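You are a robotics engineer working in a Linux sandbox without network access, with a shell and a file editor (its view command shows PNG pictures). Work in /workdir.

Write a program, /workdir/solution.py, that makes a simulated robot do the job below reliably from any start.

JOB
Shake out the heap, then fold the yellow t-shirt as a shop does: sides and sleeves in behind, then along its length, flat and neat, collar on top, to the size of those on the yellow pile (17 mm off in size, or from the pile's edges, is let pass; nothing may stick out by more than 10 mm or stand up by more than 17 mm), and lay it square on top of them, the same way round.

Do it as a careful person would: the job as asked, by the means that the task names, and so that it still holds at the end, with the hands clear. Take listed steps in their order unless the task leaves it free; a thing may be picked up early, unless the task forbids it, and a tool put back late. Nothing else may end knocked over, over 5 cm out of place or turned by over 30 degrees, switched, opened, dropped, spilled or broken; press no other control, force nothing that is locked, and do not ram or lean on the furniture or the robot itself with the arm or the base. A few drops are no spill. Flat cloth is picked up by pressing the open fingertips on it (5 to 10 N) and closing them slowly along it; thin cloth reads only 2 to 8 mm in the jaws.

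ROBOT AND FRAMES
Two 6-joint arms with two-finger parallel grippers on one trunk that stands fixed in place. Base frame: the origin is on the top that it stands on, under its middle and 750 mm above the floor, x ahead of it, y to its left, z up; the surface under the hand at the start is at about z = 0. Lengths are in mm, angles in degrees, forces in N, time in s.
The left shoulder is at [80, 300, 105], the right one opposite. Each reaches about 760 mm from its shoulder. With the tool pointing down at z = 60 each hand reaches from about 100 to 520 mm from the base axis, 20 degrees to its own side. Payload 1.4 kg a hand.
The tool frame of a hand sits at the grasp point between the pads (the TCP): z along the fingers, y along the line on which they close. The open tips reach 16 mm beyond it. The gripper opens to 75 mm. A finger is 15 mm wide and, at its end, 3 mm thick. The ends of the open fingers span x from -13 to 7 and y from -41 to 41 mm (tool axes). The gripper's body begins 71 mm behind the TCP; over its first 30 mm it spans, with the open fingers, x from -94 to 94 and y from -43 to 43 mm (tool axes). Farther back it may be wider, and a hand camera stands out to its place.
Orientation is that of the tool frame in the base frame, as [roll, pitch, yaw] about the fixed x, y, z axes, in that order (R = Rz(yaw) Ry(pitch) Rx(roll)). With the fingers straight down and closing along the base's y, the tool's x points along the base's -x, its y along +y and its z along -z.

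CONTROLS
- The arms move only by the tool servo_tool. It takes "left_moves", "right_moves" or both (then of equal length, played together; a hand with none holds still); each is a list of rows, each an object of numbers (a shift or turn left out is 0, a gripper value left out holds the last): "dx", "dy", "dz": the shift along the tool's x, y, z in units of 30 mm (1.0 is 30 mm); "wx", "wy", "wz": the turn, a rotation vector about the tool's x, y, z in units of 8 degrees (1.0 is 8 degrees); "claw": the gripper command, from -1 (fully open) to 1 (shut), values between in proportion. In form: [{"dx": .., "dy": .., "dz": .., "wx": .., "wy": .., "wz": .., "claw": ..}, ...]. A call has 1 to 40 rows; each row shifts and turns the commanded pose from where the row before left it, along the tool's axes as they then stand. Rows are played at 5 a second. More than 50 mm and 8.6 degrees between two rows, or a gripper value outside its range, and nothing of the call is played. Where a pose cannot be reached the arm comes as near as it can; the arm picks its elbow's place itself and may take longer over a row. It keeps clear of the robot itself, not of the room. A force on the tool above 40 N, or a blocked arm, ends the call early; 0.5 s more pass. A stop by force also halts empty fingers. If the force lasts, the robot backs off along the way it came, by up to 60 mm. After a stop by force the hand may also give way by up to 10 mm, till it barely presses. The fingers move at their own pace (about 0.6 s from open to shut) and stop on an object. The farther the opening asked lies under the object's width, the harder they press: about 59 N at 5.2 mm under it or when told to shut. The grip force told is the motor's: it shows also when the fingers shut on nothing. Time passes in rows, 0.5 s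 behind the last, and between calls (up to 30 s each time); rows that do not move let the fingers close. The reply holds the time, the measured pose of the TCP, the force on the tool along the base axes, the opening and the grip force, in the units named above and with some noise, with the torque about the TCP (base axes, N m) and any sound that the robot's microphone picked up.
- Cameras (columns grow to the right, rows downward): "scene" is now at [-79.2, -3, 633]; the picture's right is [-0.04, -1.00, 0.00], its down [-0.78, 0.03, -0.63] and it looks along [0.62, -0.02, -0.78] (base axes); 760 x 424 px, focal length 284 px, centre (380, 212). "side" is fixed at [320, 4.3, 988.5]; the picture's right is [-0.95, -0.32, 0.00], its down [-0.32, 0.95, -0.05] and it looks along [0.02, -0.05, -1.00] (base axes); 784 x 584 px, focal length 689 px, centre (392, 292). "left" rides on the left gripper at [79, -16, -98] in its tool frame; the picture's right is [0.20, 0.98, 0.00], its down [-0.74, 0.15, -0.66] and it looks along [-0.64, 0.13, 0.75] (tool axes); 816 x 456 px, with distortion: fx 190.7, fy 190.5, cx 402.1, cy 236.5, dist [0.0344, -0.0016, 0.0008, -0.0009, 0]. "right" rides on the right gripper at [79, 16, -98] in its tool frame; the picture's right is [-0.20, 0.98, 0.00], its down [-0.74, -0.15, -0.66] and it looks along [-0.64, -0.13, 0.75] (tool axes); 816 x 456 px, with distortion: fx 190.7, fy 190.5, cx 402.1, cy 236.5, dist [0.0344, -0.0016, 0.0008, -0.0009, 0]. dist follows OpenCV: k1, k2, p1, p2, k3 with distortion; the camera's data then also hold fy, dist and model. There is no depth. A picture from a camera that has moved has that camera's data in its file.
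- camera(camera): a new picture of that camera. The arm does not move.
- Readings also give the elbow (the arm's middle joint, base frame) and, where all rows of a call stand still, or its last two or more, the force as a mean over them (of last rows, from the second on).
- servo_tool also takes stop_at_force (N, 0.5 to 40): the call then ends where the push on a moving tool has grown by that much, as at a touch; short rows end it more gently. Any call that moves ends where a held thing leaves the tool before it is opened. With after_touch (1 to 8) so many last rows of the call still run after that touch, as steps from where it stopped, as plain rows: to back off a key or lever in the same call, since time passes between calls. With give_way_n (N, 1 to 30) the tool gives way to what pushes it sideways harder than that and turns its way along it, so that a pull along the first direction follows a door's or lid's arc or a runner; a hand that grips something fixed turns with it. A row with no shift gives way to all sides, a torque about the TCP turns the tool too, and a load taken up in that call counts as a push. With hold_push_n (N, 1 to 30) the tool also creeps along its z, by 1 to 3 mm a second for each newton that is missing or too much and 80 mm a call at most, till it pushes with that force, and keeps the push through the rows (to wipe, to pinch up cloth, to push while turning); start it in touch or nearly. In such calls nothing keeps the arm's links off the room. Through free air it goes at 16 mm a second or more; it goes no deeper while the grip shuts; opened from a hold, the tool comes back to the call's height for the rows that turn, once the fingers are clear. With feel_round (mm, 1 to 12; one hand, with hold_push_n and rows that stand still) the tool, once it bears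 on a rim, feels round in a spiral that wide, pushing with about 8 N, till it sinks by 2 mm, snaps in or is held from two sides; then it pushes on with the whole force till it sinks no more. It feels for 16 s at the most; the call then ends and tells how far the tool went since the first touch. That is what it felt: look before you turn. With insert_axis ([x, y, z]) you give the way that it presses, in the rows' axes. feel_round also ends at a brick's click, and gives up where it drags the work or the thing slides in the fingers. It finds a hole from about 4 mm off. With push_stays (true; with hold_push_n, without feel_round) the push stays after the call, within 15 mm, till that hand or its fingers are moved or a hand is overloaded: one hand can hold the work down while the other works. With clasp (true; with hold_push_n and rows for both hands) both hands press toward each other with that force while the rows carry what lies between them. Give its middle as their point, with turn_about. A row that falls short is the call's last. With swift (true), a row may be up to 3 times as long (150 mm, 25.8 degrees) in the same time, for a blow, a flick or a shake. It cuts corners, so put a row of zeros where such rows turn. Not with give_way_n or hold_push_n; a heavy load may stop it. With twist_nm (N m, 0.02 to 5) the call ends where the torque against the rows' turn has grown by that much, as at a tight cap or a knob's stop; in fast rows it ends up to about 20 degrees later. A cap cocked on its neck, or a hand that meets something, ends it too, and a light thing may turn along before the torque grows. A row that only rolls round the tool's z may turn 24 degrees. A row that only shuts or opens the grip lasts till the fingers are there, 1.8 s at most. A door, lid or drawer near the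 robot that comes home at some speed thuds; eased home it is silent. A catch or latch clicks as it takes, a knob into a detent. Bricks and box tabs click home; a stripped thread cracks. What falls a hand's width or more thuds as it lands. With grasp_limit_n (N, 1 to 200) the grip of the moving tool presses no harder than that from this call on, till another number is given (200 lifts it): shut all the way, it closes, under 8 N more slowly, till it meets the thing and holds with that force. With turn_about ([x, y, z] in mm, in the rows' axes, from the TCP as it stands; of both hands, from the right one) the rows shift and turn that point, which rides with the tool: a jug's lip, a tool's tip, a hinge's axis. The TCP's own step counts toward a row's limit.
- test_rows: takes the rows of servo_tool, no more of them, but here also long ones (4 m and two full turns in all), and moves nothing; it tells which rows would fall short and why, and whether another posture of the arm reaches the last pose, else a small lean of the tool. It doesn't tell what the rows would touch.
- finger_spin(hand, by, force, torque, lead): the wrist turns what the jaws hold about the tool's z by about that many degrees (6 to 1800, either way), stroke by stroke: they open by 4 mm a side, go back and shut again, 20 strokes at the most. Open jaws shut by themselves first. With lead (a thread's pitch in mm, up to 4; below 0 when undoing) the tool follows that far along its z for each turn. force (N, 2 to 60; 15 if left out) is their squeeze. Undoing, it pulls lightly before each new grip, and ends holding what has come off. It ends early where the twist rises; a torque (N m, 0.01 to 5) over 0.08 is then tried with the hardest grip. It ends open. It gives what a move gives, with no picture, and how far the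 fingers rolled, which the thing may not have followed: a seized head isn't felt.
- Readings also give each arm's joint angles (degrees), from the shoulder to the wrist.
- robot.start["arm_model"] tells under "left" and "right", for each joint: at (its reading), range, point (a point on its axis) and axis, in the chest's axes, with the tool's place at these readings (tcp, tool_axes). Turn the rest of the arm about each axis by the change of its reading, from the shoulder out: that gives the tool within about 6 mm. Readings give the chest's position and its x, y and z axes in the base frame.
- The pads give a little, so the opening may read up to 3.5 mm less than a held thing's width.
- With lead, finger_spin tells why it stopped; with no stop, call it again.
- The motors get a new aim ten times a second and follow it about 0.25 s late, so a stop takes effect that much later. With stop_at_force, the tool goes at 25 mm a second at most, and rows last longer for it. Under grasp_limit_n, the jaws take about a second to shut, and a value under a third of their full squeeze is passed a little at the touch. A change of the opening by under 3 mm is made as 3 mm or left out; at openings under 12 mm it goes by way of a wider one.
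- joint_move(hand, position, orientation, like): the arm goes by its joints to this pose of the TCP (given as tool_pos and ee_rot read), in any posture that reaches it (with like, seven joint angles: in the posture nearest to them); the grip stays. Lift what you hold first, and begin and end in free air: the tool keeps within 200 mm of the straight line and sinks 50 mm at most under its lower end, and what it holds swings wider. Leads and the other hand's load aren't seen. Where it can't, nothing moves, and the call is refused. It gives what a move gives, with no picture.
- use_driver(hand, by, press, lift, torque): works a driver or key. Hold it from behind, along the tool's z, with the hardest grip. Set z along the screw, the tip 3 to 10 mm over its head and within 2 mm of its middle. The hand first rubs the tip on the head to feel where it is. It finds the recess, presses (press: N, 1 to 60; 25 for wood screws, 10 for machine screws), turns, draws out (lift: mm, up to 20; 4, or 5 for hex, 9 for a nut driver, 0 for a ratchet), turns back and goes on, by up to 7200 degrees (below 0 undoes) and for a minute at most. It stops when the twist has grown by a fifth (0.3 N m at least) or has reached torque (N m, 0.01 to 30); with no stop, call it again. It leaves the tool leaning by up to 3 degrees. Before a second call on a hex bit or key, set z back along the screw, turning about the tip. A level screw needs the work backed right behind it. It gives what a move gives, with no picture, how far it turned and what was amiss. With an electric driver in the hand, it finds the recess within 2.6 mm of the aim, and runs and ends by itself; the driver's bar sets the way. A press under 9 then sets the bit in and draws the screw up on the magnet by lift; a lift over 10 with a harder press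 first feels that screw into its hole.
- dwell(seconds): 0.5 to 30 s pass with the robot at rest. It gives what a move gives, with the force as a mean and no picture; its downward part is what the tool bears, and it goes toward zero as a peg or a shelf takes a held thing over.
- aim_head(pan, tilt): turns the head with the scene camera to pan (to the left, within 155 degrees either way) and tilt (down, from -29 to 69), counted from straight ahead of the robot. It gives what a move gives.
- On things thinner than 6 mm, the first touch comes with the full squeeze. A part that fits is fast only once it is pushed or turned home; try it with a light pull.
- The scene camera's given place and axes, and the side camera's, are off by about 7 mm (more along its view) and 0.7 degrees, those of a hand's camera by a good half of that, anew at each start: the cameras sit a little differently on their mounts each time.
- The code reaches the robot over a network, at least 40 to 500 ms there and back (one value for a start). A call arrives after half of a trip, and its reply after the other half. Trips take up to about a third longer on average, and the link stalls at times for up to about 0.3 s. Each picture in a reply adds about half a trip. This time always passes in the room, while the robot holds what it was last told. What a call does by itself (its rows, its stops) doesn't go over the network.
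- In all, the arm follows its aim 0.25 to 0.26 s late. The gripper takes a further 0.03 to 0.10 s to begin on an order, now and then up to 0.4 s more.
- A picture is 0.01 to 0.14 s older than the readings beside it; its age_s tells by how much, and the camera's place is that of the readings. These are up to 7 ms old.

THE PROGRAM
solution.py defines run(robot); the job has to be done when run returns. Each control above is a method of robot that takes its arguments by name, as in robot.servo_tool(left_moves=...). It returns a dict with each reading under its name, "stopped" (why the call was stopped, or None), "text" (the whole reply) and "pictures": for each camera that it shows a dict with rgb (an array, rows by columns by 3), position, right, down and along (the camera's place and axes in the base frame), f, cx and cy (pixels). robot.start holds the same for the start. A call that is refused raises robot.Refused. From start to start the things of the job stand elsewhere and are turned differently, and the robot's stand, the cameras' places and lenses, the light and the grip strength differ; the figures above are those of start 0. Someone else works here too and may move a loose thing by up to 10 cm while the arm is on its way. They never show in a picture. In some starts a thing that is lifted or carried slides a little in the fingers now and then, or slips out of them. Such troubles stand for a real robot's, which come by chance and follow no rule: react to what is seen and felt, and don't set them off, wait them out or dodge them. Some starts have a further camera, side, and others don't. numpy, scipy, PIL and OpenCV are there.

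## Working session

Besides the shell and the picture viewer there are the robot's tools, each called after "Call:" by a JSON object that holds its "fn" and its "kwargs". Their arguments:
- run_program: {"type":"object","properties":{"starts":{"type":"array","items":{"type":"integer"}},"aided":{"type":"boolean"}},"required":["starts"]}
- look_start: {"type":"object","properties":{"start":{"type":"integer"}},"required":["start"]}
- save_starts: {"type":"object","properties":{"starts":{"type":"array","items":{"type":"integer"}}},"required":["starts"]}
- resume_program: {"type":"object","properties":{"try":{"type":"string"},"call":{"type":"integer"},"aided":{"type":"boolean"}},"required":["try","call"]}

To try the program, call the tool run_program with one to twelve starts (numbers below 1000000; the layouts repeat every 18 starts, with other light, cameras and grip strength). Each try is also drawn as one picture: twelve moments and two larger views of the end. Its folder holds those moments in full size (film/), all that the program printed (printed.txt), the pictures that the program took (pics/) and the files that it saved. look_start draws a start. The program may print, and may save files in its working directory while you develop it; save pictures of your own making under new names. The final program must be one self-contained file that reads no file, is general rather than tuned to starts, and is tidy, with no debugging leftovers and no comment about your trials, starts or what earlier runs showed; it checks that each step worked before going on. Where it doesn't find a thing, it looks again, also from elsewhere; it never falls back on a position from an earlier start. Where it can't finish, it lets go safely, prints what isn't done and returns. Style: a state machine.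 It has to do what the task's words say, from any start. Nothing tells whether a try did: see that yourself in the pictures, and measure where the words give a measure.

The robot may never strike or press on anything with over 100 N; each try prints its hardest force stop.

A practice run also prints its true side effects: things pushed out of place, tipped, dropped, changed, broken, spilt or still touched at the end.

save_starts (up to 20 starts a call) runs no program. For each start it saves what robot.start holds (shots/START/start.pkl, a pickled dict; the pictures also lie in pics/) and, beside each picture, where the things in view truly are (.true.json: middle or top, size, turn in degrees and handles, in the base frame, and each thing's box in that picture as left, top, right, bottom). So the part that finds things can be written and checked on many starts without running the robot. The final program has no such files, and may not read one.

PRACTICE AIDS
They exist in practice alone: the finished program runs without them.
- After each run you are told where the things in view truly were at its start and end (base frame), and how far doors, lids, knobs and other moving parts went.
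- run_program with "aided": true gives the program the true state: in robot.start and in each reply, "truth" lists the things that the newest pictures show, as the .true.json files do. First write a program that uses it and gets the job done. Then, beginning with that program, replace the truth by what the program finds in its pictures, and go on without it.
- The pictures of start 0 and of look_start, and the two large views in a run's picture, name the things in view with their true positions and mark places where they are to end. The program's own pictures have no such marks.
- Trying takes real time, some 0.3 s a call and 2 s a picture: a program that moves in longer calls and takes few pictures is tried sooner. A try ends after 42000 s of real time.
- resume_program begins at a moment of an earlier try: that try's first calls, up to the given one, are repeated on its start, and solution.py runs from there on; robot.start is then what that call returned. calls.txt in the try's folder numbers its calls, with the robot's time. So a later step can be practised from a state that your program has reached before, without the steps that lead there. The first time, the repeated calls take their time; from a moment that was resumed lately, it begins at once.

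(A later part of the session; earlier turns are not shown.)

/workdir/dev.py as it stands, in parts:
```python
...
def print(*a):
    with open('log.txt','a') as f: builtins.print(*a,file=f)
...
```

```bash
cd /workdir && cat src/d_skills.py
```

```text
# ------------------------------------------------------------------ skills

HOVER, RIM_LEAN, ASLANT = 30.0, 16.0, 10.0
# The least openings that fingers read when they are shut on cloth.
ONE_LAYER, TWO_LAYERS, FOUR_LAYERS, EIGHT_LAYERS = 0.1, 1.0, 2.3, 4.4
CAMERA = np.array([79.0, -16.0, -98.0])


class Spot:
    """A place to pinch, as the head's camera sees it, with the hand's attitude and opening.

    The outline round the focus, which lies between the heights, guides the hand. A hand that scoops does not press:
    it skims the table as it shuts, and moves by so much."""

    def __init__(self, xy, att, gap, heights=(4.0,), floor=2.0, focus=None, scoop=None):
        self.xy, self.att, self.gap, self.heights, self.scoop = xy, att, gap, heights, scoop
        self.focus = xy if focus is None else focus
        x, y, z = tool_frame(att[:2], att[2])[2]
        self.touch = floor + 7 * abs(x) + (gap / 2 + 3) * abs(y) - TIP * z


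def facing(frame, hand, twist, forward, inward=0.0):
    """A hand's attitude in a frame: turned toward the other hand, its fingertips swung forward and inward."""
    return np.append(turn2(frame.heading) @ [forward, -SIDE[hand] * inward], frame.heading - SIDE[hand] * twist)


def pitched(frame, hand, inward, pitch):
    """The attitude of a hand that holds an edge which runs across a frame: leaned inward, then pitched about that edge.

    Both hands also lean toward the tray's side, which gives the left one reach and lifts the right one's camera."""
    att = facing(frame, hand, 90, 0, inward + SIDE[hand] * ASLANT)
    return attitude_of(rotation(-pitch * at(direction(frame.heading + 90), 0.0)) @ tool_frame(att[:2], att[2]))


class Skills:
    """Looking, pinching, shaking, laying down and sliding the tray."""

    def __init__(self, robot):
        self.robot, self.arms = robot, Arms(robot)
        self.head = None
        self.edges = []
        self.pile = self.home = None
        self.rim_twist, self.misses = 0.0, 0
        # What a hand's readings have to be more than the true place, sideways and upward.
        self.offset, self.level = {hand: np.zeros(2) for hand in HANDS}, {hand: 0.0 for hand in HANDS}

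    # Looking

    def picture(self, camera):
        picture, arms = self.robot.camera(camera=camera)["pictures"][camera], self.arms
        if camera not in HANDS:
            return View(picture)
        return HandView(picture, arms.tcp(camera), arms.frame(camera), arms.opening(camera))

    def look(self, pan, tilt):
        if self.head != (round(pan), tilt):
            self.head = (round(pan), tilt)
            self.arms.reading = self.robot.aim_head(pan=self.head[0], tilt=tilt)
        return self.picture("scene")

    def look_at_shirt(self, tilt=57, aside=0):
        view = self.look(aside, tilt)
        corners = self.pile.box(*PILE_HALF + 12)
        view.ignore(np.concatenate([raised(corners, 0.0), raised(corners, PILE_TOP)]))
        return view

    def look_at_hanging(self, hands):
        middle = np.mean([self.arms.tcp(hand) for hand in hands], 0)
        return hanging(self.look_at_shirt(45), Frame(middle), (-240.0, 240.0), middle[2])

    def match(self, hand, view, scene, spot):
        """Matches the cloth round a spot in the hand's picture to the head's, and keeps the offset between them."""
        step, reach = 1.5, 24
        wide = raster(*[(-(40 + reach) * step, (40.5 + reach) * step)] * 2, step)
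        near, shifts = wide[reach:-reach, reach:-reach], wide[40:-40, 40:-40]
        weight, seen, expected = np.exp(-(near ** 2).sum(-1) / (2 * 33.0 ** 2)), 1.0, 1.0
        for z in spot.heights:
            points = raised(spot.focus + self.offset[hand] + near, z + self.level[hand])
            weight *= view.covers(points)
            seen = np.minimum(seen, view.plainness(points))
            expected = np.minimum(expected, scene.plainness(raised(spot.focus + wide, z)))
        seen = seen * weight / max(weight.sum(), 1.0)
        score = cv2.matchTemplate(expected.astype(np.float32), seen.astype(np.float32), cv2.TM_CCORR)
        best = np.unravel_index(np.argmax(score - 0.05 * (shifts ** 2).sum(-1) / 20.0 ** 2), score.shape)
        if score[best] < 0.6 or abs(shifts[best]).max() > (reach - 1) * step:
            raise Trouble("the cloth is no longer where it was seen")
        self.offset[hand] = self.offset[hand] - shifts[best]
        return np.linalg.norm(shifts[best])

    def temper_offsets(self):
        """Offsets change from place to place; of those found last, only a moderate part is kept."""
        self.offset = {hand: np.clip(offset, -18, 18) for hand, offset in self.offset.items()}
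        self.level = {hand: np.clip(level, -10, 10) for hand, level in self.level.items()}

    def match_all(self, views, scene, spots):
        return max([self.match(hand, views[hand], scene, spot) for hand, spot in spots.items()])

    # Handling cloth

    def rest(self, hands=HANDS, high=False):
        x, z = (270.0, 400.0) if high else (330.0, 230.0)
        return Leg({hand: self.arms.goal(hand, np.array([x, SIDE[hand] * 320, z])) for hand in hands}, free=True)

    def shifted(self, hands, by, gap=None):
        return {hand: Goal(by=by, gap=gap) for hand in hands}

    def abreast(self, u, half, z, v=0.0, rise=0.0):
        """A leg for both hands to the two sides of a place, the left one raised by as much as the right is lowered."""
        return Leg({hand: self.arms.goal(hand, BASE.point(u, v + side * half, z + side * rise))
                    for hand, side in SIDE.items()})

    def along_hem(self, frame, u, half, z, lean, twist=90.0, **pace):
        """A leg for hands that hold the hem flat between their pads."""
        return Leg({hand: Goal(frame.point(u, side * half, z), facing(frame, hand, twist, lean))
                    for hand, side in SIDE.items()}, **pace)

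    def overhang(self, xy):
        """How far places lie beyond the table's edge."""
        return np.max([xy @ normal - offset for normal, offset in self.edges], 0)

    def on_table(self, xy, margin):
        """The nearest place that lies so far inside the table's edges."""
        for normal, offset in self.edges:
            xy = xy - max(xy @ normal - offset + margin, 0) * normal
        return xy

    def above(self, hand, spot, height):
        """The place that a hand reads when its fingertips are so high over a spot."""
        return at(spot.xy + self.offset[hand], spot.touch + self.level[hand] + height)

    def over(self, spots, height, firm=True, **pace):
        return Leg({hand: Goal(self.above(hand, spot, height), spot.att, spot.gap, firm)
                    for hand, spot in spots.items()}, **pace)

    def press(self, spots):
        """Presses the open fingertips down till they bear, and keeps the level at which they do."""
        arms = self.arms
        give = {hand: np.linalg.norm(spot.xy - shoulder(hand)[:2]) / 22 - 2 if spot.scoop is None else 8.0
                for hand, spot in spots.items()}
        pace = 8 if all(spot.scoop is None for spot in spots.values()) else 4.5
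        legs = [self.over(spots, 15.0, pace=2.75 * pace)]
        for _ in range(4):
            down = {hand: Goal(self.above(hand, spot, -give[hand]), firm=True) for hand, spot in spots.items()}
            arms.move(legs + [Leg(down, pace=pace)])
            self.level.update({hand: arms.tcp(hand)[2] - spot.touch for hand, spot in spots.items()})
            if all(arms.tcp(hand)[2] - arms.pos[hand][2] > 2 + 0.4 * give[hand] for hand in spots):
                return give
            legs = []
        raise Trouble("the fingertips do not meet the table")

    def hover(self, spots):
        """Brings the hands over their spots; returns the pictures of their cameras."""
        self.arms.move([self.over(spots, HOVER + 45, False, free=True), self.over(spots, HOVER)])
        return {hand: self.picture(hand) for hand in spots}

    def pinch(self, spots, scene):
        """Sets the open fingertips on their spots, undoes the slide that the soft arm makes in pressing, and shuts them."""
        arms, views = self.arms, self.hover(spots)
        self.match_all(views, scene, spots)
        give = self.press(spots)
        if self.match_all(views, scene, spots) > 4.6:
            arms.move([Leg({hand: Goal(at(arms.pos[hand], arms.tcp(hand)[2] + 12), firm=True) for hand in spots})])
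            give = self.press(spots)
        settle, shut = {}, {}
        for hand, spot in spots.items():
            sink, scoop = (give[hand], np.zeros(3)) if spot.scoop is None else (0.0, spot.scoop)
            settle[hand] = Goal(by=(arms.pos[hand] - arms.tcp(hand)) * [1, 1, -1] - sink * UP, firm=True)
            shut[hand] = Goal(by=scoop, gap=15.0, firm=True)
        arms.move([Leg(settle, pace=8), Leg(shut, pace=5), Leg({hand: Goal(gap=0.0, firm=True) for hand in spots})])

    def take(self, find_spots, least=TWO_LAYERS):
        """Looks, pinches the spots that find_spots gives for the picture, and tries anew if the fingers hold too little."""
        self.temper_offsets()
        for misses in range(3):
            self.misses, scene = misses, self.look_at_shirt()
            spots = find_spots(scene)
            try:
                self.pinch(spots, scene)
                self.check_grip(spots, least if misses < 2 else ONE_LAYER)
                return spots
            except Trouble as trouble:
                log('=   retry', trouble)
                if not isinstance(trouble, Blocked):
                    self.offset.update({hand: np.zeros(2) for hand in spots})
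                self.let_go(spots)
                if misses == 2:
                    raise

    def spots(self, frame, wishes, gap, play=45.0, swings=None):
        """The spots for hands that are to pinch at (u, v, heading) of a frame, their fingertips swung by so much."""
        places = {hand: frame.place(wish[:2]) for hand, wish in wishes.items()}
        swings = swings or dict.fromkeys(wishes, (0.0, 0.0))
        atts = self.arms.stance({hand: (places[hand] + self.offset[hand], frame.heading + wish[2], swings[hand])
                                 for hand, wish in wishes.items()}, play)
        return {hand: Spot(places[hand], atts[hand], gap) for hand in wishes}

    def roomiest(self, options):
        """Of some sets of spots, the first onto which the arms have a clear way down, or else the least crowded."""
        tried = []
        for spots in options:
            way_down = [self.over(spots, HOVER + 45, False), self.over(spots, HOVER), self.over(spots, -22.0)]
            tried.append((self.arms.plan(way_down)[2], spots))
            if tried[-1][0] < 0.7:
                break
        log('=   crowding', [round(t[0], 1) for t in tried])
        return min(tried, key=lambda option: option[0])[1]

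    def tip_spot(self, hand, shape, way):
        """The spot at which the fingers straddle the tip of the cloth that points farthest in a direction."""
        tip = shape.tip(way)
        inward = shape.inward(tip)
        straight = bearing(radial(hand, tip))
        heading = straight + np.clip(wrap(2 * (bearing(inward) - straight)) / 2, -45, 45)
        return self.spots(BASE, {hand: (*(tip + 18 * inward), heading)}, 42.0)

    def arcs(self, ends, bow):
        """The legs that turn pinched edges over, each on a bow from where it lies to its end, a place and attitude."""
        def on_bow(hand, angle):
            start, (end, att), share = at(self.arms.pos[hand], TIP), ends[hand], (1 - np.cos(angle)) / 2
            height = bow * np.linalg.norm(end[:2] - start[:2]) / 2
            return Goal(start + (end - start) * share + height * np.sin(angle) * UP,
                        self.arms.att[hand] + (att - self.arms.att[hand]) * share)

        return [Leg({hand: on_bow(hand, angle) for hand in ends}, pace=34)
                for angle in np.radians([25, 55, 90, 125, 155, 180])]

    def check_grip(self, hands, least=ONE_LAYER):
        if min(self.arms.opening(hand) for hand in hands) < least:
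            raise Trouble("the fingers hold too little")

    def release(self, hands, gap=30.0, rise=65.0, away=(0.0, 0.0)):
        return [Leg({hand: Goal(gap=gap) for hand in hands}), Leg({hand: Goal(by=at(away, rise)) for hand in hands})]

    def smooth_off(self, heading, hands=HANDS, gap=22.0):
        """The legs that let go of an edge which stands in the jaws, and stroke it over in a direction."""
        way = direction(heading)
        return [Leg({hand: Goal(gap=gap / 2 + 2) for hand in hands}),
                Leg(self.shifted(hands, at(0.4 * gap * way, 0.0), gap), rows=2),
                Leg(self.shifted(hands, at(22 * way, 14.0)), pace=16), Leg(self.shifted(hands, 55 * UP))]

    def pat(self, places, atts, floor):
        """Pats cloth flat with the open fingertips, which feel for the level at the first of each hand's places."""
        first, *others = [{hand: Spot(place, atts[hand], 44.0, floor=floor) for hand, place in zip(places, pair)}
                          for pair in zip(*places.values())]
        self.arms.move([self.over(first, 60.0, False, free=True)])
        self.press(first)
        legs = [self.over(first, 42.0, False)]
        for spots in others:
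            legs += [self.over(spots, 42.0, False), self.over(spots, -7.0, False, pace=25), self.over(spots, 42.0, False)]
        self.arms.move(legs + [self.rest(places)])

    def pat_flat(self, places, heading, floor):
        self.temper_offsets()
        self.pat({"right": places}, self.arms.stance({"right": (places.mean(0), heading, (0.0, 0.0))}, 20.0), floor)

    def shake(self, hands, stroke=100.0, times=2):
        arms = self.arms
        arms.play({hand: [(arms.pos[hand] - drop * UP, arms.att[hand], 0.0) for drop in (stroke, 0.0) * times]
                   for hand in hands}, swift=True)
        self.check_grip(hands)

    def tauten(self, limit, step=20.0):
        """Parts the hands till the cloth between them pulls; returns half of its span."""
        def half(place):
            return (place("left")[1] - place("right")[1]) / 2

        def part(by):
            self.arms.move([Leg({hand: Goal(by=(0.0, side * by, 0.0)) for hand, side in SIDE.items()})])

        while half(self.arms.pos.get) - half(self.arms.tcp) < 7 and half(self.arms.pos.get) < limit:
            part(step)
        strain = half(self.arms.pos.get) - half(self.arms.tcp)
        if strain > 13:
            part(7 - strain)
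        self.check_grip(HANDS)
        return half(self.arms.tcp)

    def holding_hands(self):
        arms = self.arms
        return [hand for hand in HANDS if arms.gap[hand] == 0 and arms.opening(hand) > ONE_LAYER and arms.squeeze(hand) > 1]

    def let_go(self, hands=HANDS):
        """Lowers what is held to the free part of the table, opens the hands and withdraws them."""
        arms = self.arms
        aloft = [hand for hand in self.holding_hands() if hand in hands and arms.pos[hand][2] > 110]
        idle = [hand for hand in hands if hand not in aloft]

        def carried(z):
            shift = self.on_table(np.array([340.0, 70.0]), 150) - np.mean([arms.pos[hand][:2] for hand in aloft], 0)
            return [Leg({hand: arms.goal(hand, at(arms.pos[hand][:2] + shift, z)) for hand in aloft})]

        steps = [lambda: self.release(idle), lambda: [self.rest(idle)]] * bool(idle)
        steps += [lambda: carried(420), lambda: carried(140), lambda: self.release(aloft, 45)[:1],
                  lambda: [self.rest(aloft)]] * bool(aloft)
        for legs in steps:
            for _ in range(2):
                try:
                    arms.move(legs(), grasp_limit_n=200)
                    break
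                except (Trouble, self.robot.Refused):
                    continue
        for hand in hands:
            if arms.gap[hand] > 0 and arms.pos[hand][2] > 200:
                with contextlib.suppress(self.robot.Refused):
                    arms.realign(hand)

    # The tray

    def find_pile(self, top=PILE_TOP):
        """Finds the pile: where it was last, or else anywhere on the table."""
        self.arms.move([self.rest(high=True)])
        pans = [] if self.pile is None else [bearing(self.pile.origin + [80, 0])]
        for pan in pans + [-35, 0, 35, -70, 70]:
            view = self.look(pan, 54)
            guess = pile_guess(view, top)
            if guess is not None and view.covers(raised(guess.box(150, 125), RIM_TOP)).all():
                if self.pile is not None:
                    guess.heading = self.pile.heading + wrap(4 * (guess.heading - self.pile.heading)) / 4
                self.pile = Folded(view, guess, (top - 6, RIM_TOP)).frame
                return view
        raise Trouble("the yellow pile is not seen")

    def look_from_above(self):
        """A picture of the pile, for which the right hand holds its camera straight over it."""
        att = facing(self.pile, "right", -90, 30, 13)
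        place = at(self.pile.origin, 390) - tool_frame(att[:2], att[2]) @ (CAMERA * [1, -1, 1])
        self.arms.move([Leg({"right": Goal(place, att, 20.0)}), Leg({}, rows=2)])
        return self.picture("right")

    def rim_goal(self, pile, z, out=0.0, gap=None):
        place = pile.point(0, -TRAY_HALF[1] - out, z)
        att = self.arms.leaned_clear("right", at(place, max(z, 70)),
                                     facing(pile, "right", self.rim_twist, 0, RIM_LEAN), direction(pile.heading))
        return {"right": Goal(place, att, gap, z < 70)}

    def sight_rim(self):
        """Brings the right hand over the middle of the tray's right rim; returns the pile's frame as that hand reads it."""
        pile, grid = self.pile, raster((-90.0, 0.0), (-60.0, 80.0), 1.0)
        legs = [Leg(self.rim_goal(pile, 150, 10, 22.0))]
        for _ in range(3):
            self.arms.move(legs + [Leg(self.rim_goal(pile, 70, 6))])
            view, rim = self.picture("right"), pile.moved(0, -TRAY_HALF[1])
            tray = pieces(view.shows(view.dark, raised(rim.place(grid), RIM_TOP)), 300)
            across = np.percentile(Shape(tray[0], grid).border(1, -1, -90, 0)[:, 1], 70) if tray else -np.inf
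            if across < -55:
                break
            pile, legs = pile.moved(0, across + 2), []
            if abs(across) < 22:
                return pile
        raise Trouble("the tray's rim is not where it was seen")

    def slide_tray(self, target):
        """Takes the tray by the middle of its right rim and slides it till the pile is at the target."""
        arms, pile = self.arms, self.sight_rim()
        target = Frame(target.origin + pile.origin - self.pile.origin, target.heading)
        for _ in range(4):
            arms.move([Leg(self.rim_goal(pile, 60, 6)), Leg(self.rim_goal(pile, 25, 6), pace=9)])
            if arms.tcp("right")[2] < 32:
                break
            inward = -8 if arms.tcp("right")[2] > 38 else 6
            pile, target = pile.moved(0, inward), target.moved(0, inward)
            arms.move([Leg(self.shifted(["right"], 45 * UP))])
        else:
            raise Trouble("the fingers do not get down round the tray's rim")
        arms.move([Leg(self.rim_goal(pile, 25, 0, 0.0), rows=2)], grasp_limit_n=25)
        self.check_grip(["right"])
        self.home = self.home or self.pile
        arms.move([Leg(self.rim_goal(target, 26), pace=18)])
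        lag = (arms.pos["right"] - arms.tcp("right"))[:2]
        arms.move([Leg(self.rim_goal(Frame(target.origin + lag, target.heading), 26), pace=12)])
        arms.move([Leg(self.rim_goal(target, 26, 2, 16.0)), Leg(self.rim_goal(target, 60, 10), pace=20),
                   Leg(self.rim_goal(target, 150, 20))], grasp_limit_n=200)
        self.pile = Frame(target.origin - pile.origin + self.pile.origin, target.heading)

    def bring_tray(self, target, turn, top=PILE_TOP):
        """Slides the tray till the pile is seen near the target, and learns by how much the hand turns it too far."""
        for leeway in (1.0, 1.2, 1.5, 1.5):
            if self.pile.near(target, 20 * leeway, turn * leeway):
                return
            self.slide_tray(target)
            self.find_pile(top)
            log('=   tray', I(self.pile.origin - target.origin), I(wrap(self.pile.heading - target.heading)), 'twist', I(self.rim_twist))
            self.rim_twist = np.clip(self.rim_twist - 0.8 * wrap(self.pile.heading - target.heading), -10, 10)
        raise Trouble("the tray does not get to its place")
```

```bash
cd /workdir && cat devx.py && ls runs 2>/dev/null | tail -3; ls
```

```text
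import json, time, os, builtins, glob, pickle, traceback
for _f in sorted(glob.glob('/workdir/src/[a-z]_*.py')): exec(compile(open(_f).read(),_f,'exec'))
np.set_printoptions(precision=1, suppress=True, linewidth=200)
def log(*a):
    with open('log.txt','a') as f: builtins.print(*a,file=f)
def variant(): return int(os.getcwd().split('start')[-1].split('_')[0])
def I(v): return np.round(v).astype(int).tolist()
class Spy:
    """logs every call of the robot"""
    def __init__(s,robot): s._r=robot; s.start=robot.start; s.Refused=robot.Refused; s.t0=time.time(); s.truth=robot.start.get('truth'); s.tag=''; s.arms=None; s.n=0; s.cpu=0; s.t=0
    def thing(s,name):
        for t in s.truth or []:
            if t['name']==name: return t
    def shirt(s): return s.thing('yellow t-shirt')
    def __getattr__(s,name):
        f=getattr(s._r,name)
        def g(**k):
            cpu=time.process_time()-s.cpu; r=f(**k); s.n+=1; s.cpu=time.process_time(); s.t=r.get('t',s.t)
            if r.get('truth'): s.truth=r['truth']
            o=f" #{s.n} [{time.time()-s.t0:.0f}s t={r.get('t','')}] {'' if name=='servo_tool' else name} {k.get('camera','')}{s.tag} {r['stopped'] or ''}"; s.tag=''
            if name=='servo_tool':
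                for h in HANDS:
                    if h+'_moves' in k:
                        p=np.array(r[h+'_tool_pos']); o+=f" | {h[0]}{len(k[h+'_moves'])} {I(p)}"+(f" e{I(p-s.arms.pos[h])} a{I(s.arms.att[h])}" if s.arms else '')+f" F{I(r[h+'_wrist_force'])} g{r[h+'_finger_gap']}/{r[h+'_grip_force']:.0f}"
                ex=[l for l in r['text'].split('\n') if not l.startswith(('stops so far','t:','left_','right_','chest','head pan','left joints allow','right joints allow'))]
                if ex: o+="\n   >> "+" / ".join(ex)[:400]
            t=s.shirt()
            if t and name=='camera' and k['camera'] in ('scene','side'): o+=f" {I(t['own_corners'])} n{I(t['neck'])} open {t['lies_open']} top {t['top_z']}"
            log(o.replace(', ',',')); return r
        return g
def slot(n):
    """a distinct number for each of the runs started together"""
    for i in range(n):
        try:
            os.close(os.open(f'/workdir/slots/{i}',os.O_CREAT|os.O_EXCL)); return i
        except FileExistsError: pass
    return 0

class Stop(Exception): pass
SIDE_AFTER=('check_spread','fold_length','flatten','check_folded','check_stack')
class Dev(Job):
    """the job with logging; stops before a named state or after so many troubles"""
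    stop_at=None; max_troubles=3; limit=330; unfold_limit=1e9
    def __init__(s,robot):
        r=Spy(robot); super().__init__(r); r.arms=s.arms; s.r=r; s.troubles=0
    def step(s,state):
        n=state.__name__; log(f'= {n} t={s.r.t} #{s.r.n}')
        if n in SIDE_AFTER: s.side()
        if n in ('check_folded','check_stack','fold_length','return_tray'): s.truths()
        if n==s.stop_at or s.r.t>s.limit or (s.r.t>s.unfold_limit and n in ('hang','trade','grab_heap')): raise Stop()
        return state()
    def truths(s):
        for t in s.r.truth or []:
            if 'yellow' in t['name'] or 'tray' in t['name']: log('    TRUTH',json.dumps({k:v for k,v in t.items() if k!='box'}))
    def side(s):
        try: s.r.camera(camera='side')
        except s.r.Refused: pass
    def top(s):
        s.r.camera(camera='scene'); t=s.r.shirt(); return t and (t['top_z'],I(np.array(t['corners'])[:,2]))
    def peek(s,hands=False):
        s.side(); s.r.camera(camera='scene')
        if hands: s.r.camera(camera='left'); s.r.camera(camera='right')
    def recover(s,state,trouble,k):
        log('= TROUBLE',type(trouble).__name__,trouble,'| line',[f.name for f in traceback.extract_tb(trouble.__traceback__)][3:]); s.troubles+=1
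        if s.troubles>=s.max_troubles: raise Stop()
        return super().recover(state,trouble,k)
    def look_at_hanging(s,hands):
        sh=super().look_at_hanging(hands); log(f'=   hang area {sh.area/1000:.0f}k print {sh.print_area:.0f} at {I(sh.marks.mean(0)) if len(sh.marks) else None} depths {I(sh.depths())} half {s.half_span:.0f} tilt/dep/w/over/mid {I([sh.tilt,sh.depth,sh.breadth,sh.overhang,sh.middle])}'); return sh
    def match(s,hand,view,scene,spot):
        d=super().match(hand,view,scene,spot); log(f'    match {hand} {I(spot.xy)} offset {I(s.offset[hand])} level {s.level[hand]:.0f} moved {d:.0f}'); return d
    def go(s,first=None):
        if first: s.survey=getattr(s,first)
        try: s.run()
        except Stop: log('= STOP')
        except Exception: log('= CRASH',traceback.format_exc())
        log(f'= END t={s.r.t} real {time.time()-s.r.t0:.0f}')
def resumed(robot,pile=(337,-446,6)):
    j=Dev(robot); j.pile=Frame(pile[:2],pile[2]); j.pile_size=np.array([224,186.])
    j.edges=[(direction(a),o) for a,o in ((0,555),(90,425),(180,200),(-90,900))]; j.arms.walls=j.edges[1:3]
    return j
def guarded(f):
    def g(robot):
        try: f(robot)
        except Exception: log('= CRASH',traceback.format_exc())
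    return g
def resumed_from(robot,run):
    """a Dev whose table edges and pile come from the pictures of an earlier run"""
    import sys; sys.path.insert(0,'/workdir')
    from vis import load
    j=Dev(robot); fs=sorted(glob.glob(f'/workdir/runs/{run}/pics/*_scene.png')); fs=[f for f in fs if '000_' not in f]
    it=iter(fs[:3]); j.look=lambda *a:View(load(next(it))); j.survey(); del j.look
    n=sum(l.startswith('= park_tray') for l in open(f'/workdir/runs/{run}/log.txt'))
    for k,f in enumerate(fs[3:3+min(n,2)]):
        v=View(load(f)); g=pile_guess(v,PILE_TOP); found=Folded(v,g,(PILE_TOP-6,RIM_TOP)); j.pile=found.frame
        if k==0 and n>1: j.home=j.pile
    log('edges',[(round(bearing(e[0])),e[1]) for e in j.edges],'pile',I(j.pile.origin),round(j.pile.heading))
    return j
def resumed_at_pile(robot,run,which=0):
    """a Dev that knows the pile as the run's sight_pile saw it"""
    j=resumed_from(robot,run); from vis import load; from pics import listing
    d='/workdir/runs/'+run; A=[e for e in listing(d) if e[0]=='sight_pile']; A=[e for e in A if e[1]==sorted({e[1] for e in A})[which]]
    v=View(load([e for e in A if e[2]=='scene'][0][3])); j.pile=Folded(v,pile_guess(v,PILE_TOP),(PILE_TOP-6,RIM_TOP)).frame
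    j.bare=Folded(View(load([e for e in A if e[2]=='right'][0][3])),j.pile,(PILE_TOP-13,))
    txt=open(d+'/log.txt').read().split('= sight_pile')[which+1].split('= stack')[0]; off,lev={},{}
    for h,o,l in re.findall(r'felt (\w+) (\[.*?\]) (\S+)',txt): off[h]=np.array(eval(o),float); lev[h]=float(l)
    j.on_pile=(off,lev); j.nudges=0; j.steps_done=3; j.pile_level=lev['right']; return j
def in_pile(s):
    T=s.r.truth or []; t=s.r.shirt(); P=[p for p in T if p['name'].startswith('folded yellow')]
    if not t or not P: return None
    p=max(P,key=lambda t:t['centre'][2]); f=Frame(p['centre'],p['yaw']-90); c=np.array(t['corners']); c=np.c_[f.local(c),c[:,2]]
    c=c[np.argsort(2*(c[:,0]>0)+(c[:,1]<0))]
    return f"top {t['top_z']} corners {I(c)} neck {I(f.local(np.array(t['neck'])))} centre {I(f.local(np.array(t['centre'])))} pile {p['centre'][:2]} {p['yaw']}".replace(', ',',')
def _top(s):
    s.r.camera(camera='scene'); return in_pile(s)
Dev.top=_top
074_start315
074_start316
074_start317
__pycache__
build.py
chk.py
cls.py
compl.py
dev.py
devx.py
dry.py
dry2.py
dry3.py
dry4.py
dry5.py
dryx.py
ed.py
ends.py
expv.py
fake.py
fitballs.py
foldv.py
hangs.py
hangv.py
held.py
hemall.py
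hemstat.py
hemv.py
hs.py
kin.py
kintest.py
last.py
lastpics.py
layv.py
mc.py
montage.py
ov.py
pics
pics.py
probe.py
pt.py
runs
seqv.py
sheet.py
shots
show.py
sidev.py
sl.sh
slots
slv.py
solution.py
src
stackv.py
stages.py
start0
stereo.py
sumlog.py
t1.py
t2.py
t3.py
t4.py
t5.py
t6.py
t7.py
t8.py
tops.py
touchz.py
truth.py
v
vis.py
```

```bash
cd /workdir && for d in runs/074_*; do echo "$d $(tail -1 $d/calls.txt | cut -c1-60) | $(cat $d/printed.txt | cut -c1-70 | tr '\n' ';')"; done; tail -75 runs/074_start303/calls.txt | cut -c1-220 | head -50; nproc
```

```text
runs/074_start300 1249 2519.5 s camera | check_stack: the shirt does not lie square on the pile;choose_regrip: the shirt does not come open;choose_regrip: the shirt does not come open;choose_regrip: the shirt does not come open;check_stack: the shirt does not lie square on the pile;not done: shaking the heap out, folding the sides in, folding the shir;
runs/074_start301 1492 3210.3 s servo_tool | check_stack: the shirt does not lie square on the pile;check_stack: the shirt does not lie square on the pile;fold_side: a move was stopped;check_stack: the shirt does not lie square on the pile;stack: a move was stopped;not done: putting the tray back;
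runs/074_start302 221 488.3 s camera | done: the shirt lies folded on the pile;
runs/074_start303 1194 2387.4 s joint_move | check_stack: the shirt does not lie square on the pile;check_stack: the shirt does not lie square on the pile;hang: the shirt does not come open;take_hem: the fingers hold too little;return_tray: the fingers do not get down round the tray's rim;return_tray: the fingers do not get down round the tray's rim;return_tray: the fingers do not get down round the tray's rim;not done: putting the tray back;
runs/074_start304 732 1546.3 s camera | check_stack: the shirt does not lie square on the pile;check_stack: the shirt does not lie square on the pile;done: the shirt lies folded on the pile;
runs/074_start305 300 621.6 s camera | done: the shirt lies folded on the pile;
runs/074_start309 460 931.9 s camera | check_folded: the folded shirt is not neat or not of the pile's size;done: the shirt lies folded on the pile;
runs/074_start310 306 606.3 s camera | done: the shirt lies folded on the pile;
runs/074_start312 228 507.3 s camera | done: the shirt lies folded on the pile;
runs/074_start315 383 691.3 s camera | check_spread: the shirt lies in pleats;done: the shirt lies folded on the pile;
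runs/074_start316 246 488.9 s camera | done: the shirt lies folded on the pile;
runs/074_start317 533 1117.5 s camera | take_hem: the hem does not lie open;fold_side: a move ended short of its goal;take_hem: the hem does not lie open;done: the shirt lies folded on the pile;
1120 2247.4 s servo_tool
1121 2247.6 s camera
1122 2248.8 s servo_tool
1123 2252.0 s servo_tool
1124 2255.5 s servo_tool
1125 2258.4 s servo_tool
1126 2258.5 s camera
1127 2259.8 s servo_tool
1128 2262.8 s servo_tool
1129 2264.4 s aim_head
1130 2264.6 s camera
1131 2268.7 s servo_tool
1132 2268.9 s camera
1133 2269.4 s camera
1134 2271.9 s servo_tool
1135 2279.2 s servo_tool
1136 2284.1 s servo_tool
1137 2287.8 s servo_tool
1138 2293.2 s servo_tool
1139 2294.9 s servo_tool
1140 2297.6 s servo_tool
1141 2306.3 s servo_tool
1142 2315.0 s servo_tool
1143 2317.3 s servo_tool
1144 2319.1 s servo_tool
1145 2322.6 s servo_tool
1146 2322.8 s camera
1147 2326.0 s servo_tool
1148 2326.9 s servo_tool
1149 2328.4 s aim_head
1150 2328.6 s camera
1151 2331.5 s servo_tool
1152 2331.6 s camera
1153 2333.5 s servo_tool
1154 2334.3 s servo_tool
1155 2336.0 s servo_tool
1156 2336.9 s servo_tool
1157 2338.6 s servo_tool
1158 2339.5 s servo_tool
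1159 2341.2 s servo_tool
1160 2342.1 s servo_tool
1161 2343.6 s servo_tool
1162 2345.6 s servo_tool
1163 2346.5 s joint_move
1164 2348.3 s servo_tool
1165 2349.5 s aim_head
1166 2349.7 s camera
1167 2352.3 s servo_tool
1168 2352.5 s camera
1169 2354.4 s servo_tool
2
```

```bash
cd /workdir && cat src/b_motion.py | sed -n 1,330p
```

```text
# ------------------------------------------------------------------ moving

OPEN_GAP = 75.0
EXTRA_LEAN = np.arange(-30.0, 116.0, 5.0)
EXTRA_TWIST = np.arange(-48.0, 49.0, 8.0)
SLACK_WANTED, GAP_WANTED = 7.0, 18.0
DETOURS = ((130.0, 20.0), (200.0, 60.0), (60.0, 110.0))


class Trouble(Exception):
    """A step did not work; the state machine looks afresh."""


class Blocked(Trouble):
    """The arms have no clear way for a move."""


class Goal:
    """Where a hand is to be at the end of a leg. What is None stays; a firm attitude is not to be bent."""

    def __init__(self, pos=None, att=None, gap=None, firm=False, by=(0.0, 0.0, 0.0)):
        self.pos, self.att, self.gap, self.firm, self.by = pos, att, gap, firm, by

    def pose_from(self, pos, att):
        return (pos if self.pos is None else self.pos) + self.by, att if self.att is None else self.att


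class Leg:
    """A straight piece of a move, for one or both hands, at so many mm a row. A free leg may take a detour."""

    def __init__(self, goals, pace=46.0, rows=1, free=False):
        self.goals, self.pace, self.rows, self.free = goals, pace, rows, free


def radial(hand, pos):
    return unit(np.asarray(pos)[..., :2] - shoulder(hand)[:2])


def rows_needed(track, pace):
    """For each step of a track, the share of a row that its shift or its turn takes."""
    frames = tool_frame(track[:, 3:5], track[:, 5])
    turns = np.linalg.norm(rotation_vector(np.swapaxes(frames[:-1], 1, 2) @ frames[1:]), axis=1)
    return np.maximum(np.linalg.norm(np.diff(track[:, :3], axis=0), axis=1) / pace, turns / 8.3)


class Arms:
    """Plans and plays moves in the base frame, and keeps track of the commanded poses."""

    def __init__(self, robot):
        self.robot = robot
        self.reading = robot.start
        self.pos, self.att, self.gap = {}, {}, {}
        self.walls = []
        for hand in HANDS:
            self.adopt_reading(hand)

    def tcp(self, hand):
        return np.array(self.reading[hand + "_tool_pos"], float)

    def frame(self, hand):
        return Rotation.from_euler("xyz", self.reading[hand + "_ee_rot"], degrees=True).as_matrix()

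    def opening(self, hand):
        return self.reading[hand + "_finger_gap"]

    def squeeze(self, hand):
        return self.reading[hand + "_grip_force"]

    def lag(self, hand):
        return np.linalg.norm(self.tcp(hand) - self.pos[hand])

    def adopt_reading(self, hand):
        self.pos[hand], self.att[hand] = self.tcp(hand), attitude_of(self.frame(hand))
        self.gap[hand] = min(self.opening(hand), OPEN_GAP) if self.opening(hand) > 14 else 0.0

    def strain(self, hand, pos, frame, other=None):
        """How far poses fall short of the wanted room to the joint limits, the robot and the room; 0 is fine."""
        slack, balls = solve_arm(hand, pos, frame)
        gap = body_gap(hand, balls)
        if other is not None:
            gap = np.minimum(gap, ball_gap(balls, other))
        gap = np.minimum(gap, (balls[..., 3:, 2] - BALL_RADII[3:]).min(-1))
        for normal, offset in self.walls:
            gap = np.minimum(gap, (offset - balls[..., :2] @ normal - np.minimum(BALL_RADII, 56)).min(-1))
        return np.maximum(np.maximum((SLACK_WANTED - slack) / SLACK_WANTED, (GAP_WANTED - gap) / GAP_WANTED), 0)

    def leaned_clear(self, hand, pos, att, way):
        """The attitude with the least lean added in a direction that leaves the arm clear."""
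        leans = np.arange(0, 120, 2.5)
        swings = att[:2] + leans[:, None] * way
        strain = self.strain(hand, pos, tool_frame(swings, np.full(len(leans), att[2])))
        return np.append(swings[np.argmin(strain + 2e-3 * leans)], att[2])

    def goal(self, hand, pos):
        """A goal at which the hand leans away from its shoulder, the more the higher it is."""
        return Goal(pos, attitude(bearing(radial(hand, pos)), max(0.21 * (pos[2] - 105), 10.0)))

    def stance(self, wishes, play=45.0):
        """For hands that are to pinch at (place, heading, swing): the nearest clear attitudes with level fingertips."""
        turns, leans = (a.ravel() for a in np.meshgrid(np.linspace(-play, play, 19), np.arange(-10.0, 51.0, 5.0)))
        options = []
        for hand, (xy, heading, swing) in wishes.items():
            atts = np.array([attitude(heading + turn, lean) for turn, lean in zip(turns, leans)]) + at(swing, 0.0)
            frames = tool_frame(atts[:, :2], atts[:, 2])
            strain = np.max([self.strain(hand, at(xy, z), frames) for z in (TIP, 55.0)], 0)
            cost = 12 * strain + 12 * strain ** 2 + (turns / 30) ** 2 + (leans / 30) ** 2
            best = np.argsort(cost)[:170]
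            options.append((atts[best], cost[best], solve_arm(hand, at(xy, TIP), frames[best])[1]))
        if len(options) == 1:
            return dict(zip(wishes, options[0][0]))
        (atts, cost, balls), (other_atts, other_cost, other_balls) = options
        crowding = np.maximum(1.4 - ball_gap(balls[:, None], other_balls) / GAP_WANTED, 0)
        total = cost[:, None] + other_cost + 12 * crowding + 12 * crowding ** 2
        first, second = np.unravel_index(total.argmin(), total.shape)
        return dict(zip(wishes, (atts[first], other_atts[second])))

    def sample(self, legs, start):
        """Cuts legs into short steps: for each hand the positions, the attitudes wished and their firmness."""
        hands = [hand for hand in HANDS if any(hand in leg.goals for leg in legs)]
        track = {hand: [np.concatenate([*start[hand], [1.0]])] for hand in hands}
        ends = []
        for leg in legs:
            last, new = {hand: track[hand][-1] for hand in hands}, {}
            for hand in hands:
                goal = leg.goals.get(hand, Goal(firm=last[hand][6] > 0))
                new[hand] = np.concatenate([*goal.pose_from(last[hand][:3], last[hand][3:6]), [float(goal.firm)]])
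                if not goal.firm:
                    new[hand][3:6] = self.leaned_clear(hand, new[hand][:3], new[hand][3:6], radial(hand, new[hand]))
                was, now = (bearing(radial(hand, row[:3])) for row in (last[hand], new[hand]))
                new[hand][5] = last[hand][5] + wrap(now - was) + wrap(new[hand][5] - now) - wrap(last[hand][5] - was)
            steps = int(max(max(np.linalg.norm(new[hand][:3] - last[hand][:3]) / 14,
                                np.linalg.norm(new[hand][3:6] - last[hand][3:6]) / 7) for hand in hands)) + 1
            for hand in hands:
                rows = np.linspace(last[hand], new[hand], steps + 1)[1:]
                rows[:-1, 6] = min(last[hand][6], new[hand][6]) if len(ends) else 0.0
                track[hand].extend(rows)
            ends.append(len(track[hands[0]]) - 1)
        return {hand: np.array(rows) for hand, rows in track.items()}, ends

    def ease(self, hand, track, other):
        """Leans and twists the hand along a track, as little as will keep the arm clear."""
        pos, att = track[:, :3], track[:, 3:6]
        if self.strain(hand, pos, tool_frame(att[:, :2], att[:, 2]), other)[1:].max() == 0:
            return att
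        out = radial(hand, pos)
        swing = att[:, None, None, :2] + EXTRA_LEAN[:, None, None] * out[:, None, None, :]
        frames = tool_frame(swing, att[:, None, None, 2] + EXTRA_TWIST).astype(np.float32)
        strain = self.strain(hand, pos[:, None, None, :], frames, None if other is None else other[:, None, None])
        bent = (EXTRA_LEAN[:, None] / 40) ** 2 + (EXTRA_TWIST / 25) ** 2
        cost = 40 * strain + 60 * strain ** 2 + bent * (1 + 3000 * track[:, 6, None, None])
        total, moves = cost[0] + 1e6 * bent, []
        shifts = [(i, j) for i in (0, -1, 1) for j in (0, -1, 1)]
        for step_cost in cost[1:]:
            padded = np.pad(total, 1, constant_values=1e12)
            options = np.stack([padded[1 + i:1 + i + bent.shape[0], 1 + j:1 + j + bent.shape[1]]
                                + 0.3 * (abs(i) + abs(j)) for i, j in shifts])
            moves.append(options.argmin(0))
            total = options.min(0) + step_cost
        cells = [np.array(np.unravel_index(total.argmin(), total.shape))]
        for move in moves[::-1]:
            cells.append(cells[-1] + shifts[move[tuple(cells[-1])]])
        cells = np.array(cells[::-1])
        extra = np.stack([EXTRA_LEAN[cells[:, 0]], EXTRA_TWIST[cells[:, 1]]], -1)
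        loose = np.flatnonzero(track[:-1, 6] == 0)
        extra[loose] = (extra[loose - 1] + 2 * extra[loose] + extra[loose + 1]) / 4
        return att + np.column_stack([extra[:, :1] * out, extra[:, 1]])

    def plan(self, legs, start=None):
        """Returns the tracks of the hands that move, the steps at which the legs end, and the worst strain."""
        start = start or {hand: (self.pos[hand], self.att[hand]) for hand in HANDS}
        tracks, ends = self.sample(legs, start)

        def arm_along(hand):
            if hand not in tracks:
                pos, att = start[hand]
                return np.repeat(solve_arm(hand, pos, tool_frame(att[:2], att[2]))[1][None], ends[-1] + 1, 0)
            track = tracks[hand]
            return solve_arm(hand, track[:, :3], tool_frame(track[:, 3:5], track[:, 5]))[1]

        for order, hand in enumerate(tracks):
            other = None if order == 0 and len(tracks) == 2 else arm_along(OTHER[hand])
            tracks[hand][:, 3:6] = self.ease(hand, tracks[hand], other)
        worst = 0.0
        for hand, track in tracks.items():
            strain = self.strain(hand, track[:, :3], tool_frame(track[:, 3:5], track[:, 5]), arm_along(OTHER[hand]))
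            worst = max(worst, float(np.where(strain > strain[0], strain, np.minimum(strain, 0.9))[1:].max()))
        return tracks, ends, worst

    def with_detours(self, legs, ahead, above):
        """The legs with a waypoint put into each free one, ahead of and above its end that is nearer the arm's base."""
        places, result = {hand: (self.pos[hand], self.att[hand]) for hand in HANDS}, []
        for leg in legs:
            ends = {hand: goal.pose_from(*places[hand]) for hand, goal in leg.goals.items()}
            if leg.free:
                nearer = {hand: min(places[hand], end, key=lambda pose: np.linalg.norm(pose[0] - shoulder(hand)))
                          for hand, end in ends.items()}
                result.append(Leg({hand: Goal(pos + [ahead, 0, above], att) for hand, (pos, att) in nearer.items()}))
            result.append(leg)
            places.update(ends)
        return result

    def move(self, legs, **options):
        tracks, ends, strain = self.plan(legs)
        direct = legs
        for detour in DETOURS if any(leg.free for leg in legs) else ():
            if strain > 0.6:
                longer = self.with_detours(direct, *detour)
                plan = self.plan(longer)
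                if plan[2] < strain:
                    legs, (tracks, ends, strain) = longer, plan
        if strain > 1.3:
            raise Blocked("no clear way for the arm")
        poses, gaps = {hand: [] for hand in tracks}, dict(self.gap)
        first = 0
        for leg, last in zip(legs, ends):
            effort = np.max([rows_needed(track[first:last + 1], leg.pace) for track in tracks.values()], 0)
            clock = np.concatenate([[0], np.cumsum(effort + 1e-6)])
            count = max(leg.rows, int(np.ceil(clock[-1] - 1e-3)))
            for hand, track in tracks.items():
                was, wanted = gaps[hand], leg.goals.get(hand, Goal()).gap
                gaps[hand] = was if wanted is None else wanted
                for share in np.arange(1, count + 1) / count:
                    pose = np.array([np.interp(share * clock[-1], clock, track[first:last + 1, k]) for k in range(6)])
                    poses[hand].append((pose[:3], pose[3:], was + share * (gaps[hand] - was)))
            first = last
        self.play(poses, **options)

    def rows(self, hand, poses):
        pos, frame, rows = self.pos[hand], tool_frame(self.att[hand][:2], self.att[hand][2]), []
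        for next_pos, att, gap in poses:
            next_frame = tool_frame(att[:2], att[2])
            values = [*frame.T @ (next_pos - pos) / 30, *rotation_vector(frame.T @ next_frame) / 8, 1 - 2 * gap / OPEN_GAP]
            rows.append({key: float(value) for key, value in zip(("dx", "dy", "dz", "wx", "wy", "wz", "claw"), values)})
            pos, frame = next_pos, next_frame
        return rows

    def play(self, poses, **options):
        """Takes hands through poses, each a position, an attitude and an opening; goes on after a row that falls short."""
        played, count = 0, len(next(iter(poses.values())))
        while played < count:
            moves = {hand + "_moves": self.rows(hand, poses[hand][played:played + 40]) for hand in poses}
            self.reading = self.robot.servo_tool(**moves, **options)
            if self.reading["stopped"]:
                for hand in poses:
                    self.adopt_reading(hand)
                raise Trouble("a move was stopped")
            short = re.search(r"out of reach.*?rows? (\d+)", self.reading["text"])
            played = min(played + (int(short[1]) if short else 40), count)
            for hand in poses:
                self.pos[hand], self.att[hand], self.gap[hand] = poses[hand][played - 1]
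            if any(self.lag(hand) > (45 if self.pos[hand][2] < 70 else 14 if short else 38) for hand in poses):
                raise Trouble("a move ended short of its goal")

    def realign(self, hand):
        """Sends a hand that stands free to the pose that is kept for it here, should it be elsewhere."""
        if self.lag(hand) > 9:
            frame = Rotation.from_matrix(tool_frame(self.att[hand][:2], self.att[hand][2]))
            self.reading = self.robot.joint_move(hand=hand, position=self.pos[hand].tolist(),
                                                 orientation=frame.as_euler("xyz", degrees=True).tolist(),
                                                 like=self.reading[hand + "_joint angles"])
```

```bash
cd /workdir && grep -n "RIM_TOP\b.*=\|PILE_HALF *=\|PILE_HALF,.*=" src/*.py | head; python - <<'E'
import glob,re
for f in sorted(glob.glob('runs/0[67]*/log.txt')):
    st=None; out=[]
    for l in open(f):
        if l.startswith('= ') and not l.startswith('=  '): st=l.split()[1]
        if st in('park_tray','fetch_tray','return_tray'):
            m=re.search(r'\| r(\d+) \[(-?\d+),(-?\d+),(-?\d+)\] e\[(-?\d+),(-?\d+),(-?\d+)\].*F(\[.*?\]) g([\d.]+)',l)
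            if m and 20<float(m[9])<24 and int(m[4])<58: out.append((st[0],int(m[4]),m[8]))
    if out: print(f[5:18],' '.join(f"{a}{z}{F if z>=31 else ''}" for a,z,F in out))
E
```

```text
src/c_vision.py:5:PILE_TOP, STACK_TOP, RIM_TOP = 46.0, 69.0, 22.0
src/c_vision.py:7:PILE_HALF, TRAY_HALF = np.array([114.5, 94.5]), np.array([140.0, 118.0])
061_start156/ p27
061_start159/ p26
061_start161/ p26
061_start162/ p34[6,-4,5] p51[-1,1,-1] p27
061_start163/ f28 p26
061_start164/ f26 p25
061_start165/ p27
061_start166/ p32[2,-1,5] p28
061_start167/ p28 f25
062_start169/ f27
062_start170/ f27 r30
062_start172/ p28 p27
062_start173/ p27 f26
062_start174/ p25 f28 r27
062_start176/ p29
062_start177/ p26 f29
062_start178/ f30 r29
062_start179/ p26
062_start180/ p27
064_start181/ f27 r28
064_start182/ p26 f28 p28
064_start183/ p27 f27 r28
064_start184/ p28
064_start185/ p26
064_start186/ p28
064_start194/ p26
065_start197/ p28
065_start198/ p26 f28 p28
065_start199/ f28
065_start200/ f27 p28
065_start201/ p27 f28 p28
065_start202/ p28
065_start203/ p27 f28
065_start208/ p28 p48[4,-4,12] p55[-2,2,-2] p48[3,-2,11] p56[-2,2,0] p27
065_start209/ p26
065_start210/ p27 f25 p25
065_start212/ p24 f24
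065_start213/ p27 f28 r28 r27
066_start0/lo p27
067_start216/ p27 f26 p26 f26 r26
067_start217/ f27 p27 f27 r26
067_start220/ p28 f28 p28
067_start223/ f27 f28 p26 f26 p26
067_start224/ f26 p26 f27
067_start226/ p27 p28 f24 f22 f22 f22 f21 f21 f21 f44[4,-4,14] f51[-3,0,1] f45[3,-3,16] f54[-5,0,-1] f45[4,-2,14] f53[-5,1,1] f44[4,-3,12] f52[-3,0,1] f46[5,-4,15] f53[-5,-1,0] f45[4,-2,15] f54[-5,2,-1] f20 f44[5,-2,14] f50[2,-1,3] f44[4,-4,14] f51[-3,-1,2] f45[4,-2,14] f52[-4,1,2] p22 p23
067_start229/ f29 p34[1,0,5] p51[1,1,-2] p28
067_start230/ p24
067_start232/ f28 f50[0,0,11] f51[3,-4,16] f52[3,-1,14] f28 r30 r30 r28
067_start233/ p33[1,-2,4] p27 f29 p28
068_start232/ f30 f52[4,-3,14] f28 p27
069_start234/ p27 f28 p29
069_start236/ p26
069_start237/ p28
069_start239/ p26 f27 p28
069_start241/ f29 p29
069_start242/ f28 r34[1,-2,6] r28
069_start244/ p27 p27 f29 r47[3,-2,10] r30
069_start245/ p26 f27
069_start246/ p27
069_start248/ p25
069_start249/ p26 f27 r27
069_start251/ p27
072_start254/ p28
072_start256/ p28 f26 p27
072_start257/ p26 f26 p49[3,-4,13] p28
072_start259/ f26
072_start262/ p28 p28
072_start263/ p26 f27 r29
072_start264/ p27
072_start265/ f28 r28
072_start266/ p24
072_start268/ f56[0,-5,14] f26 f27 r29 r54[1,-2,6] r29 r27 r29
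072_start269/ p26 f27 p28
073_start270/ p28 f30 p30
073_start271/ f29 p23
073_start272/ p27 f26 r28
073_start275/ p26 f31[-1,1,1] r30
073_start277/ f27 p27
073_start278/ f29 r27
073_start283/ f26 p28
073_start284/ p23
073_start285/ p27 f33[0,1,4] f29 r29
073_start286/ f28 p27
073_start287/ p27
```

```bash
cd /workdir && ls runs/074_start303/pics/*.png | tail -8; ls runs/074_start303/film | tail -4; python - <<'E'
import glob,cv2,numpy as np
fs=sorted(glob.glob('/workdir/runs/074_start303/pics/*.png'),key=lambda f:int(f.split('/')[-1].split('_')[0]))
r=[f for f in fs if 'right' in f][-4:]
ims=[cv2.imread(f) for f in r]
cv2.imwrite('/workdir/v/a.png',np.vstack([np.hstack(ims[:2]),np.hstack(ims[2:])]))
E
```

```text
runs/074_start303/pics/964_scene.png
runs/074_start303/pics/967_scene.png
runs/074_start303/pics/969_right.png
runs/074_start303/pics/979_scene.png
runs/074_start303/pics/982_scene.png
runs/074_start303/pics/985_scene.png
runs/074_start303/pics/987_left.png
runs/074_start303/pics/997_scene.png
08_2197s.png
09_2235s.png
10_2350s.png
11_2388s.png
```

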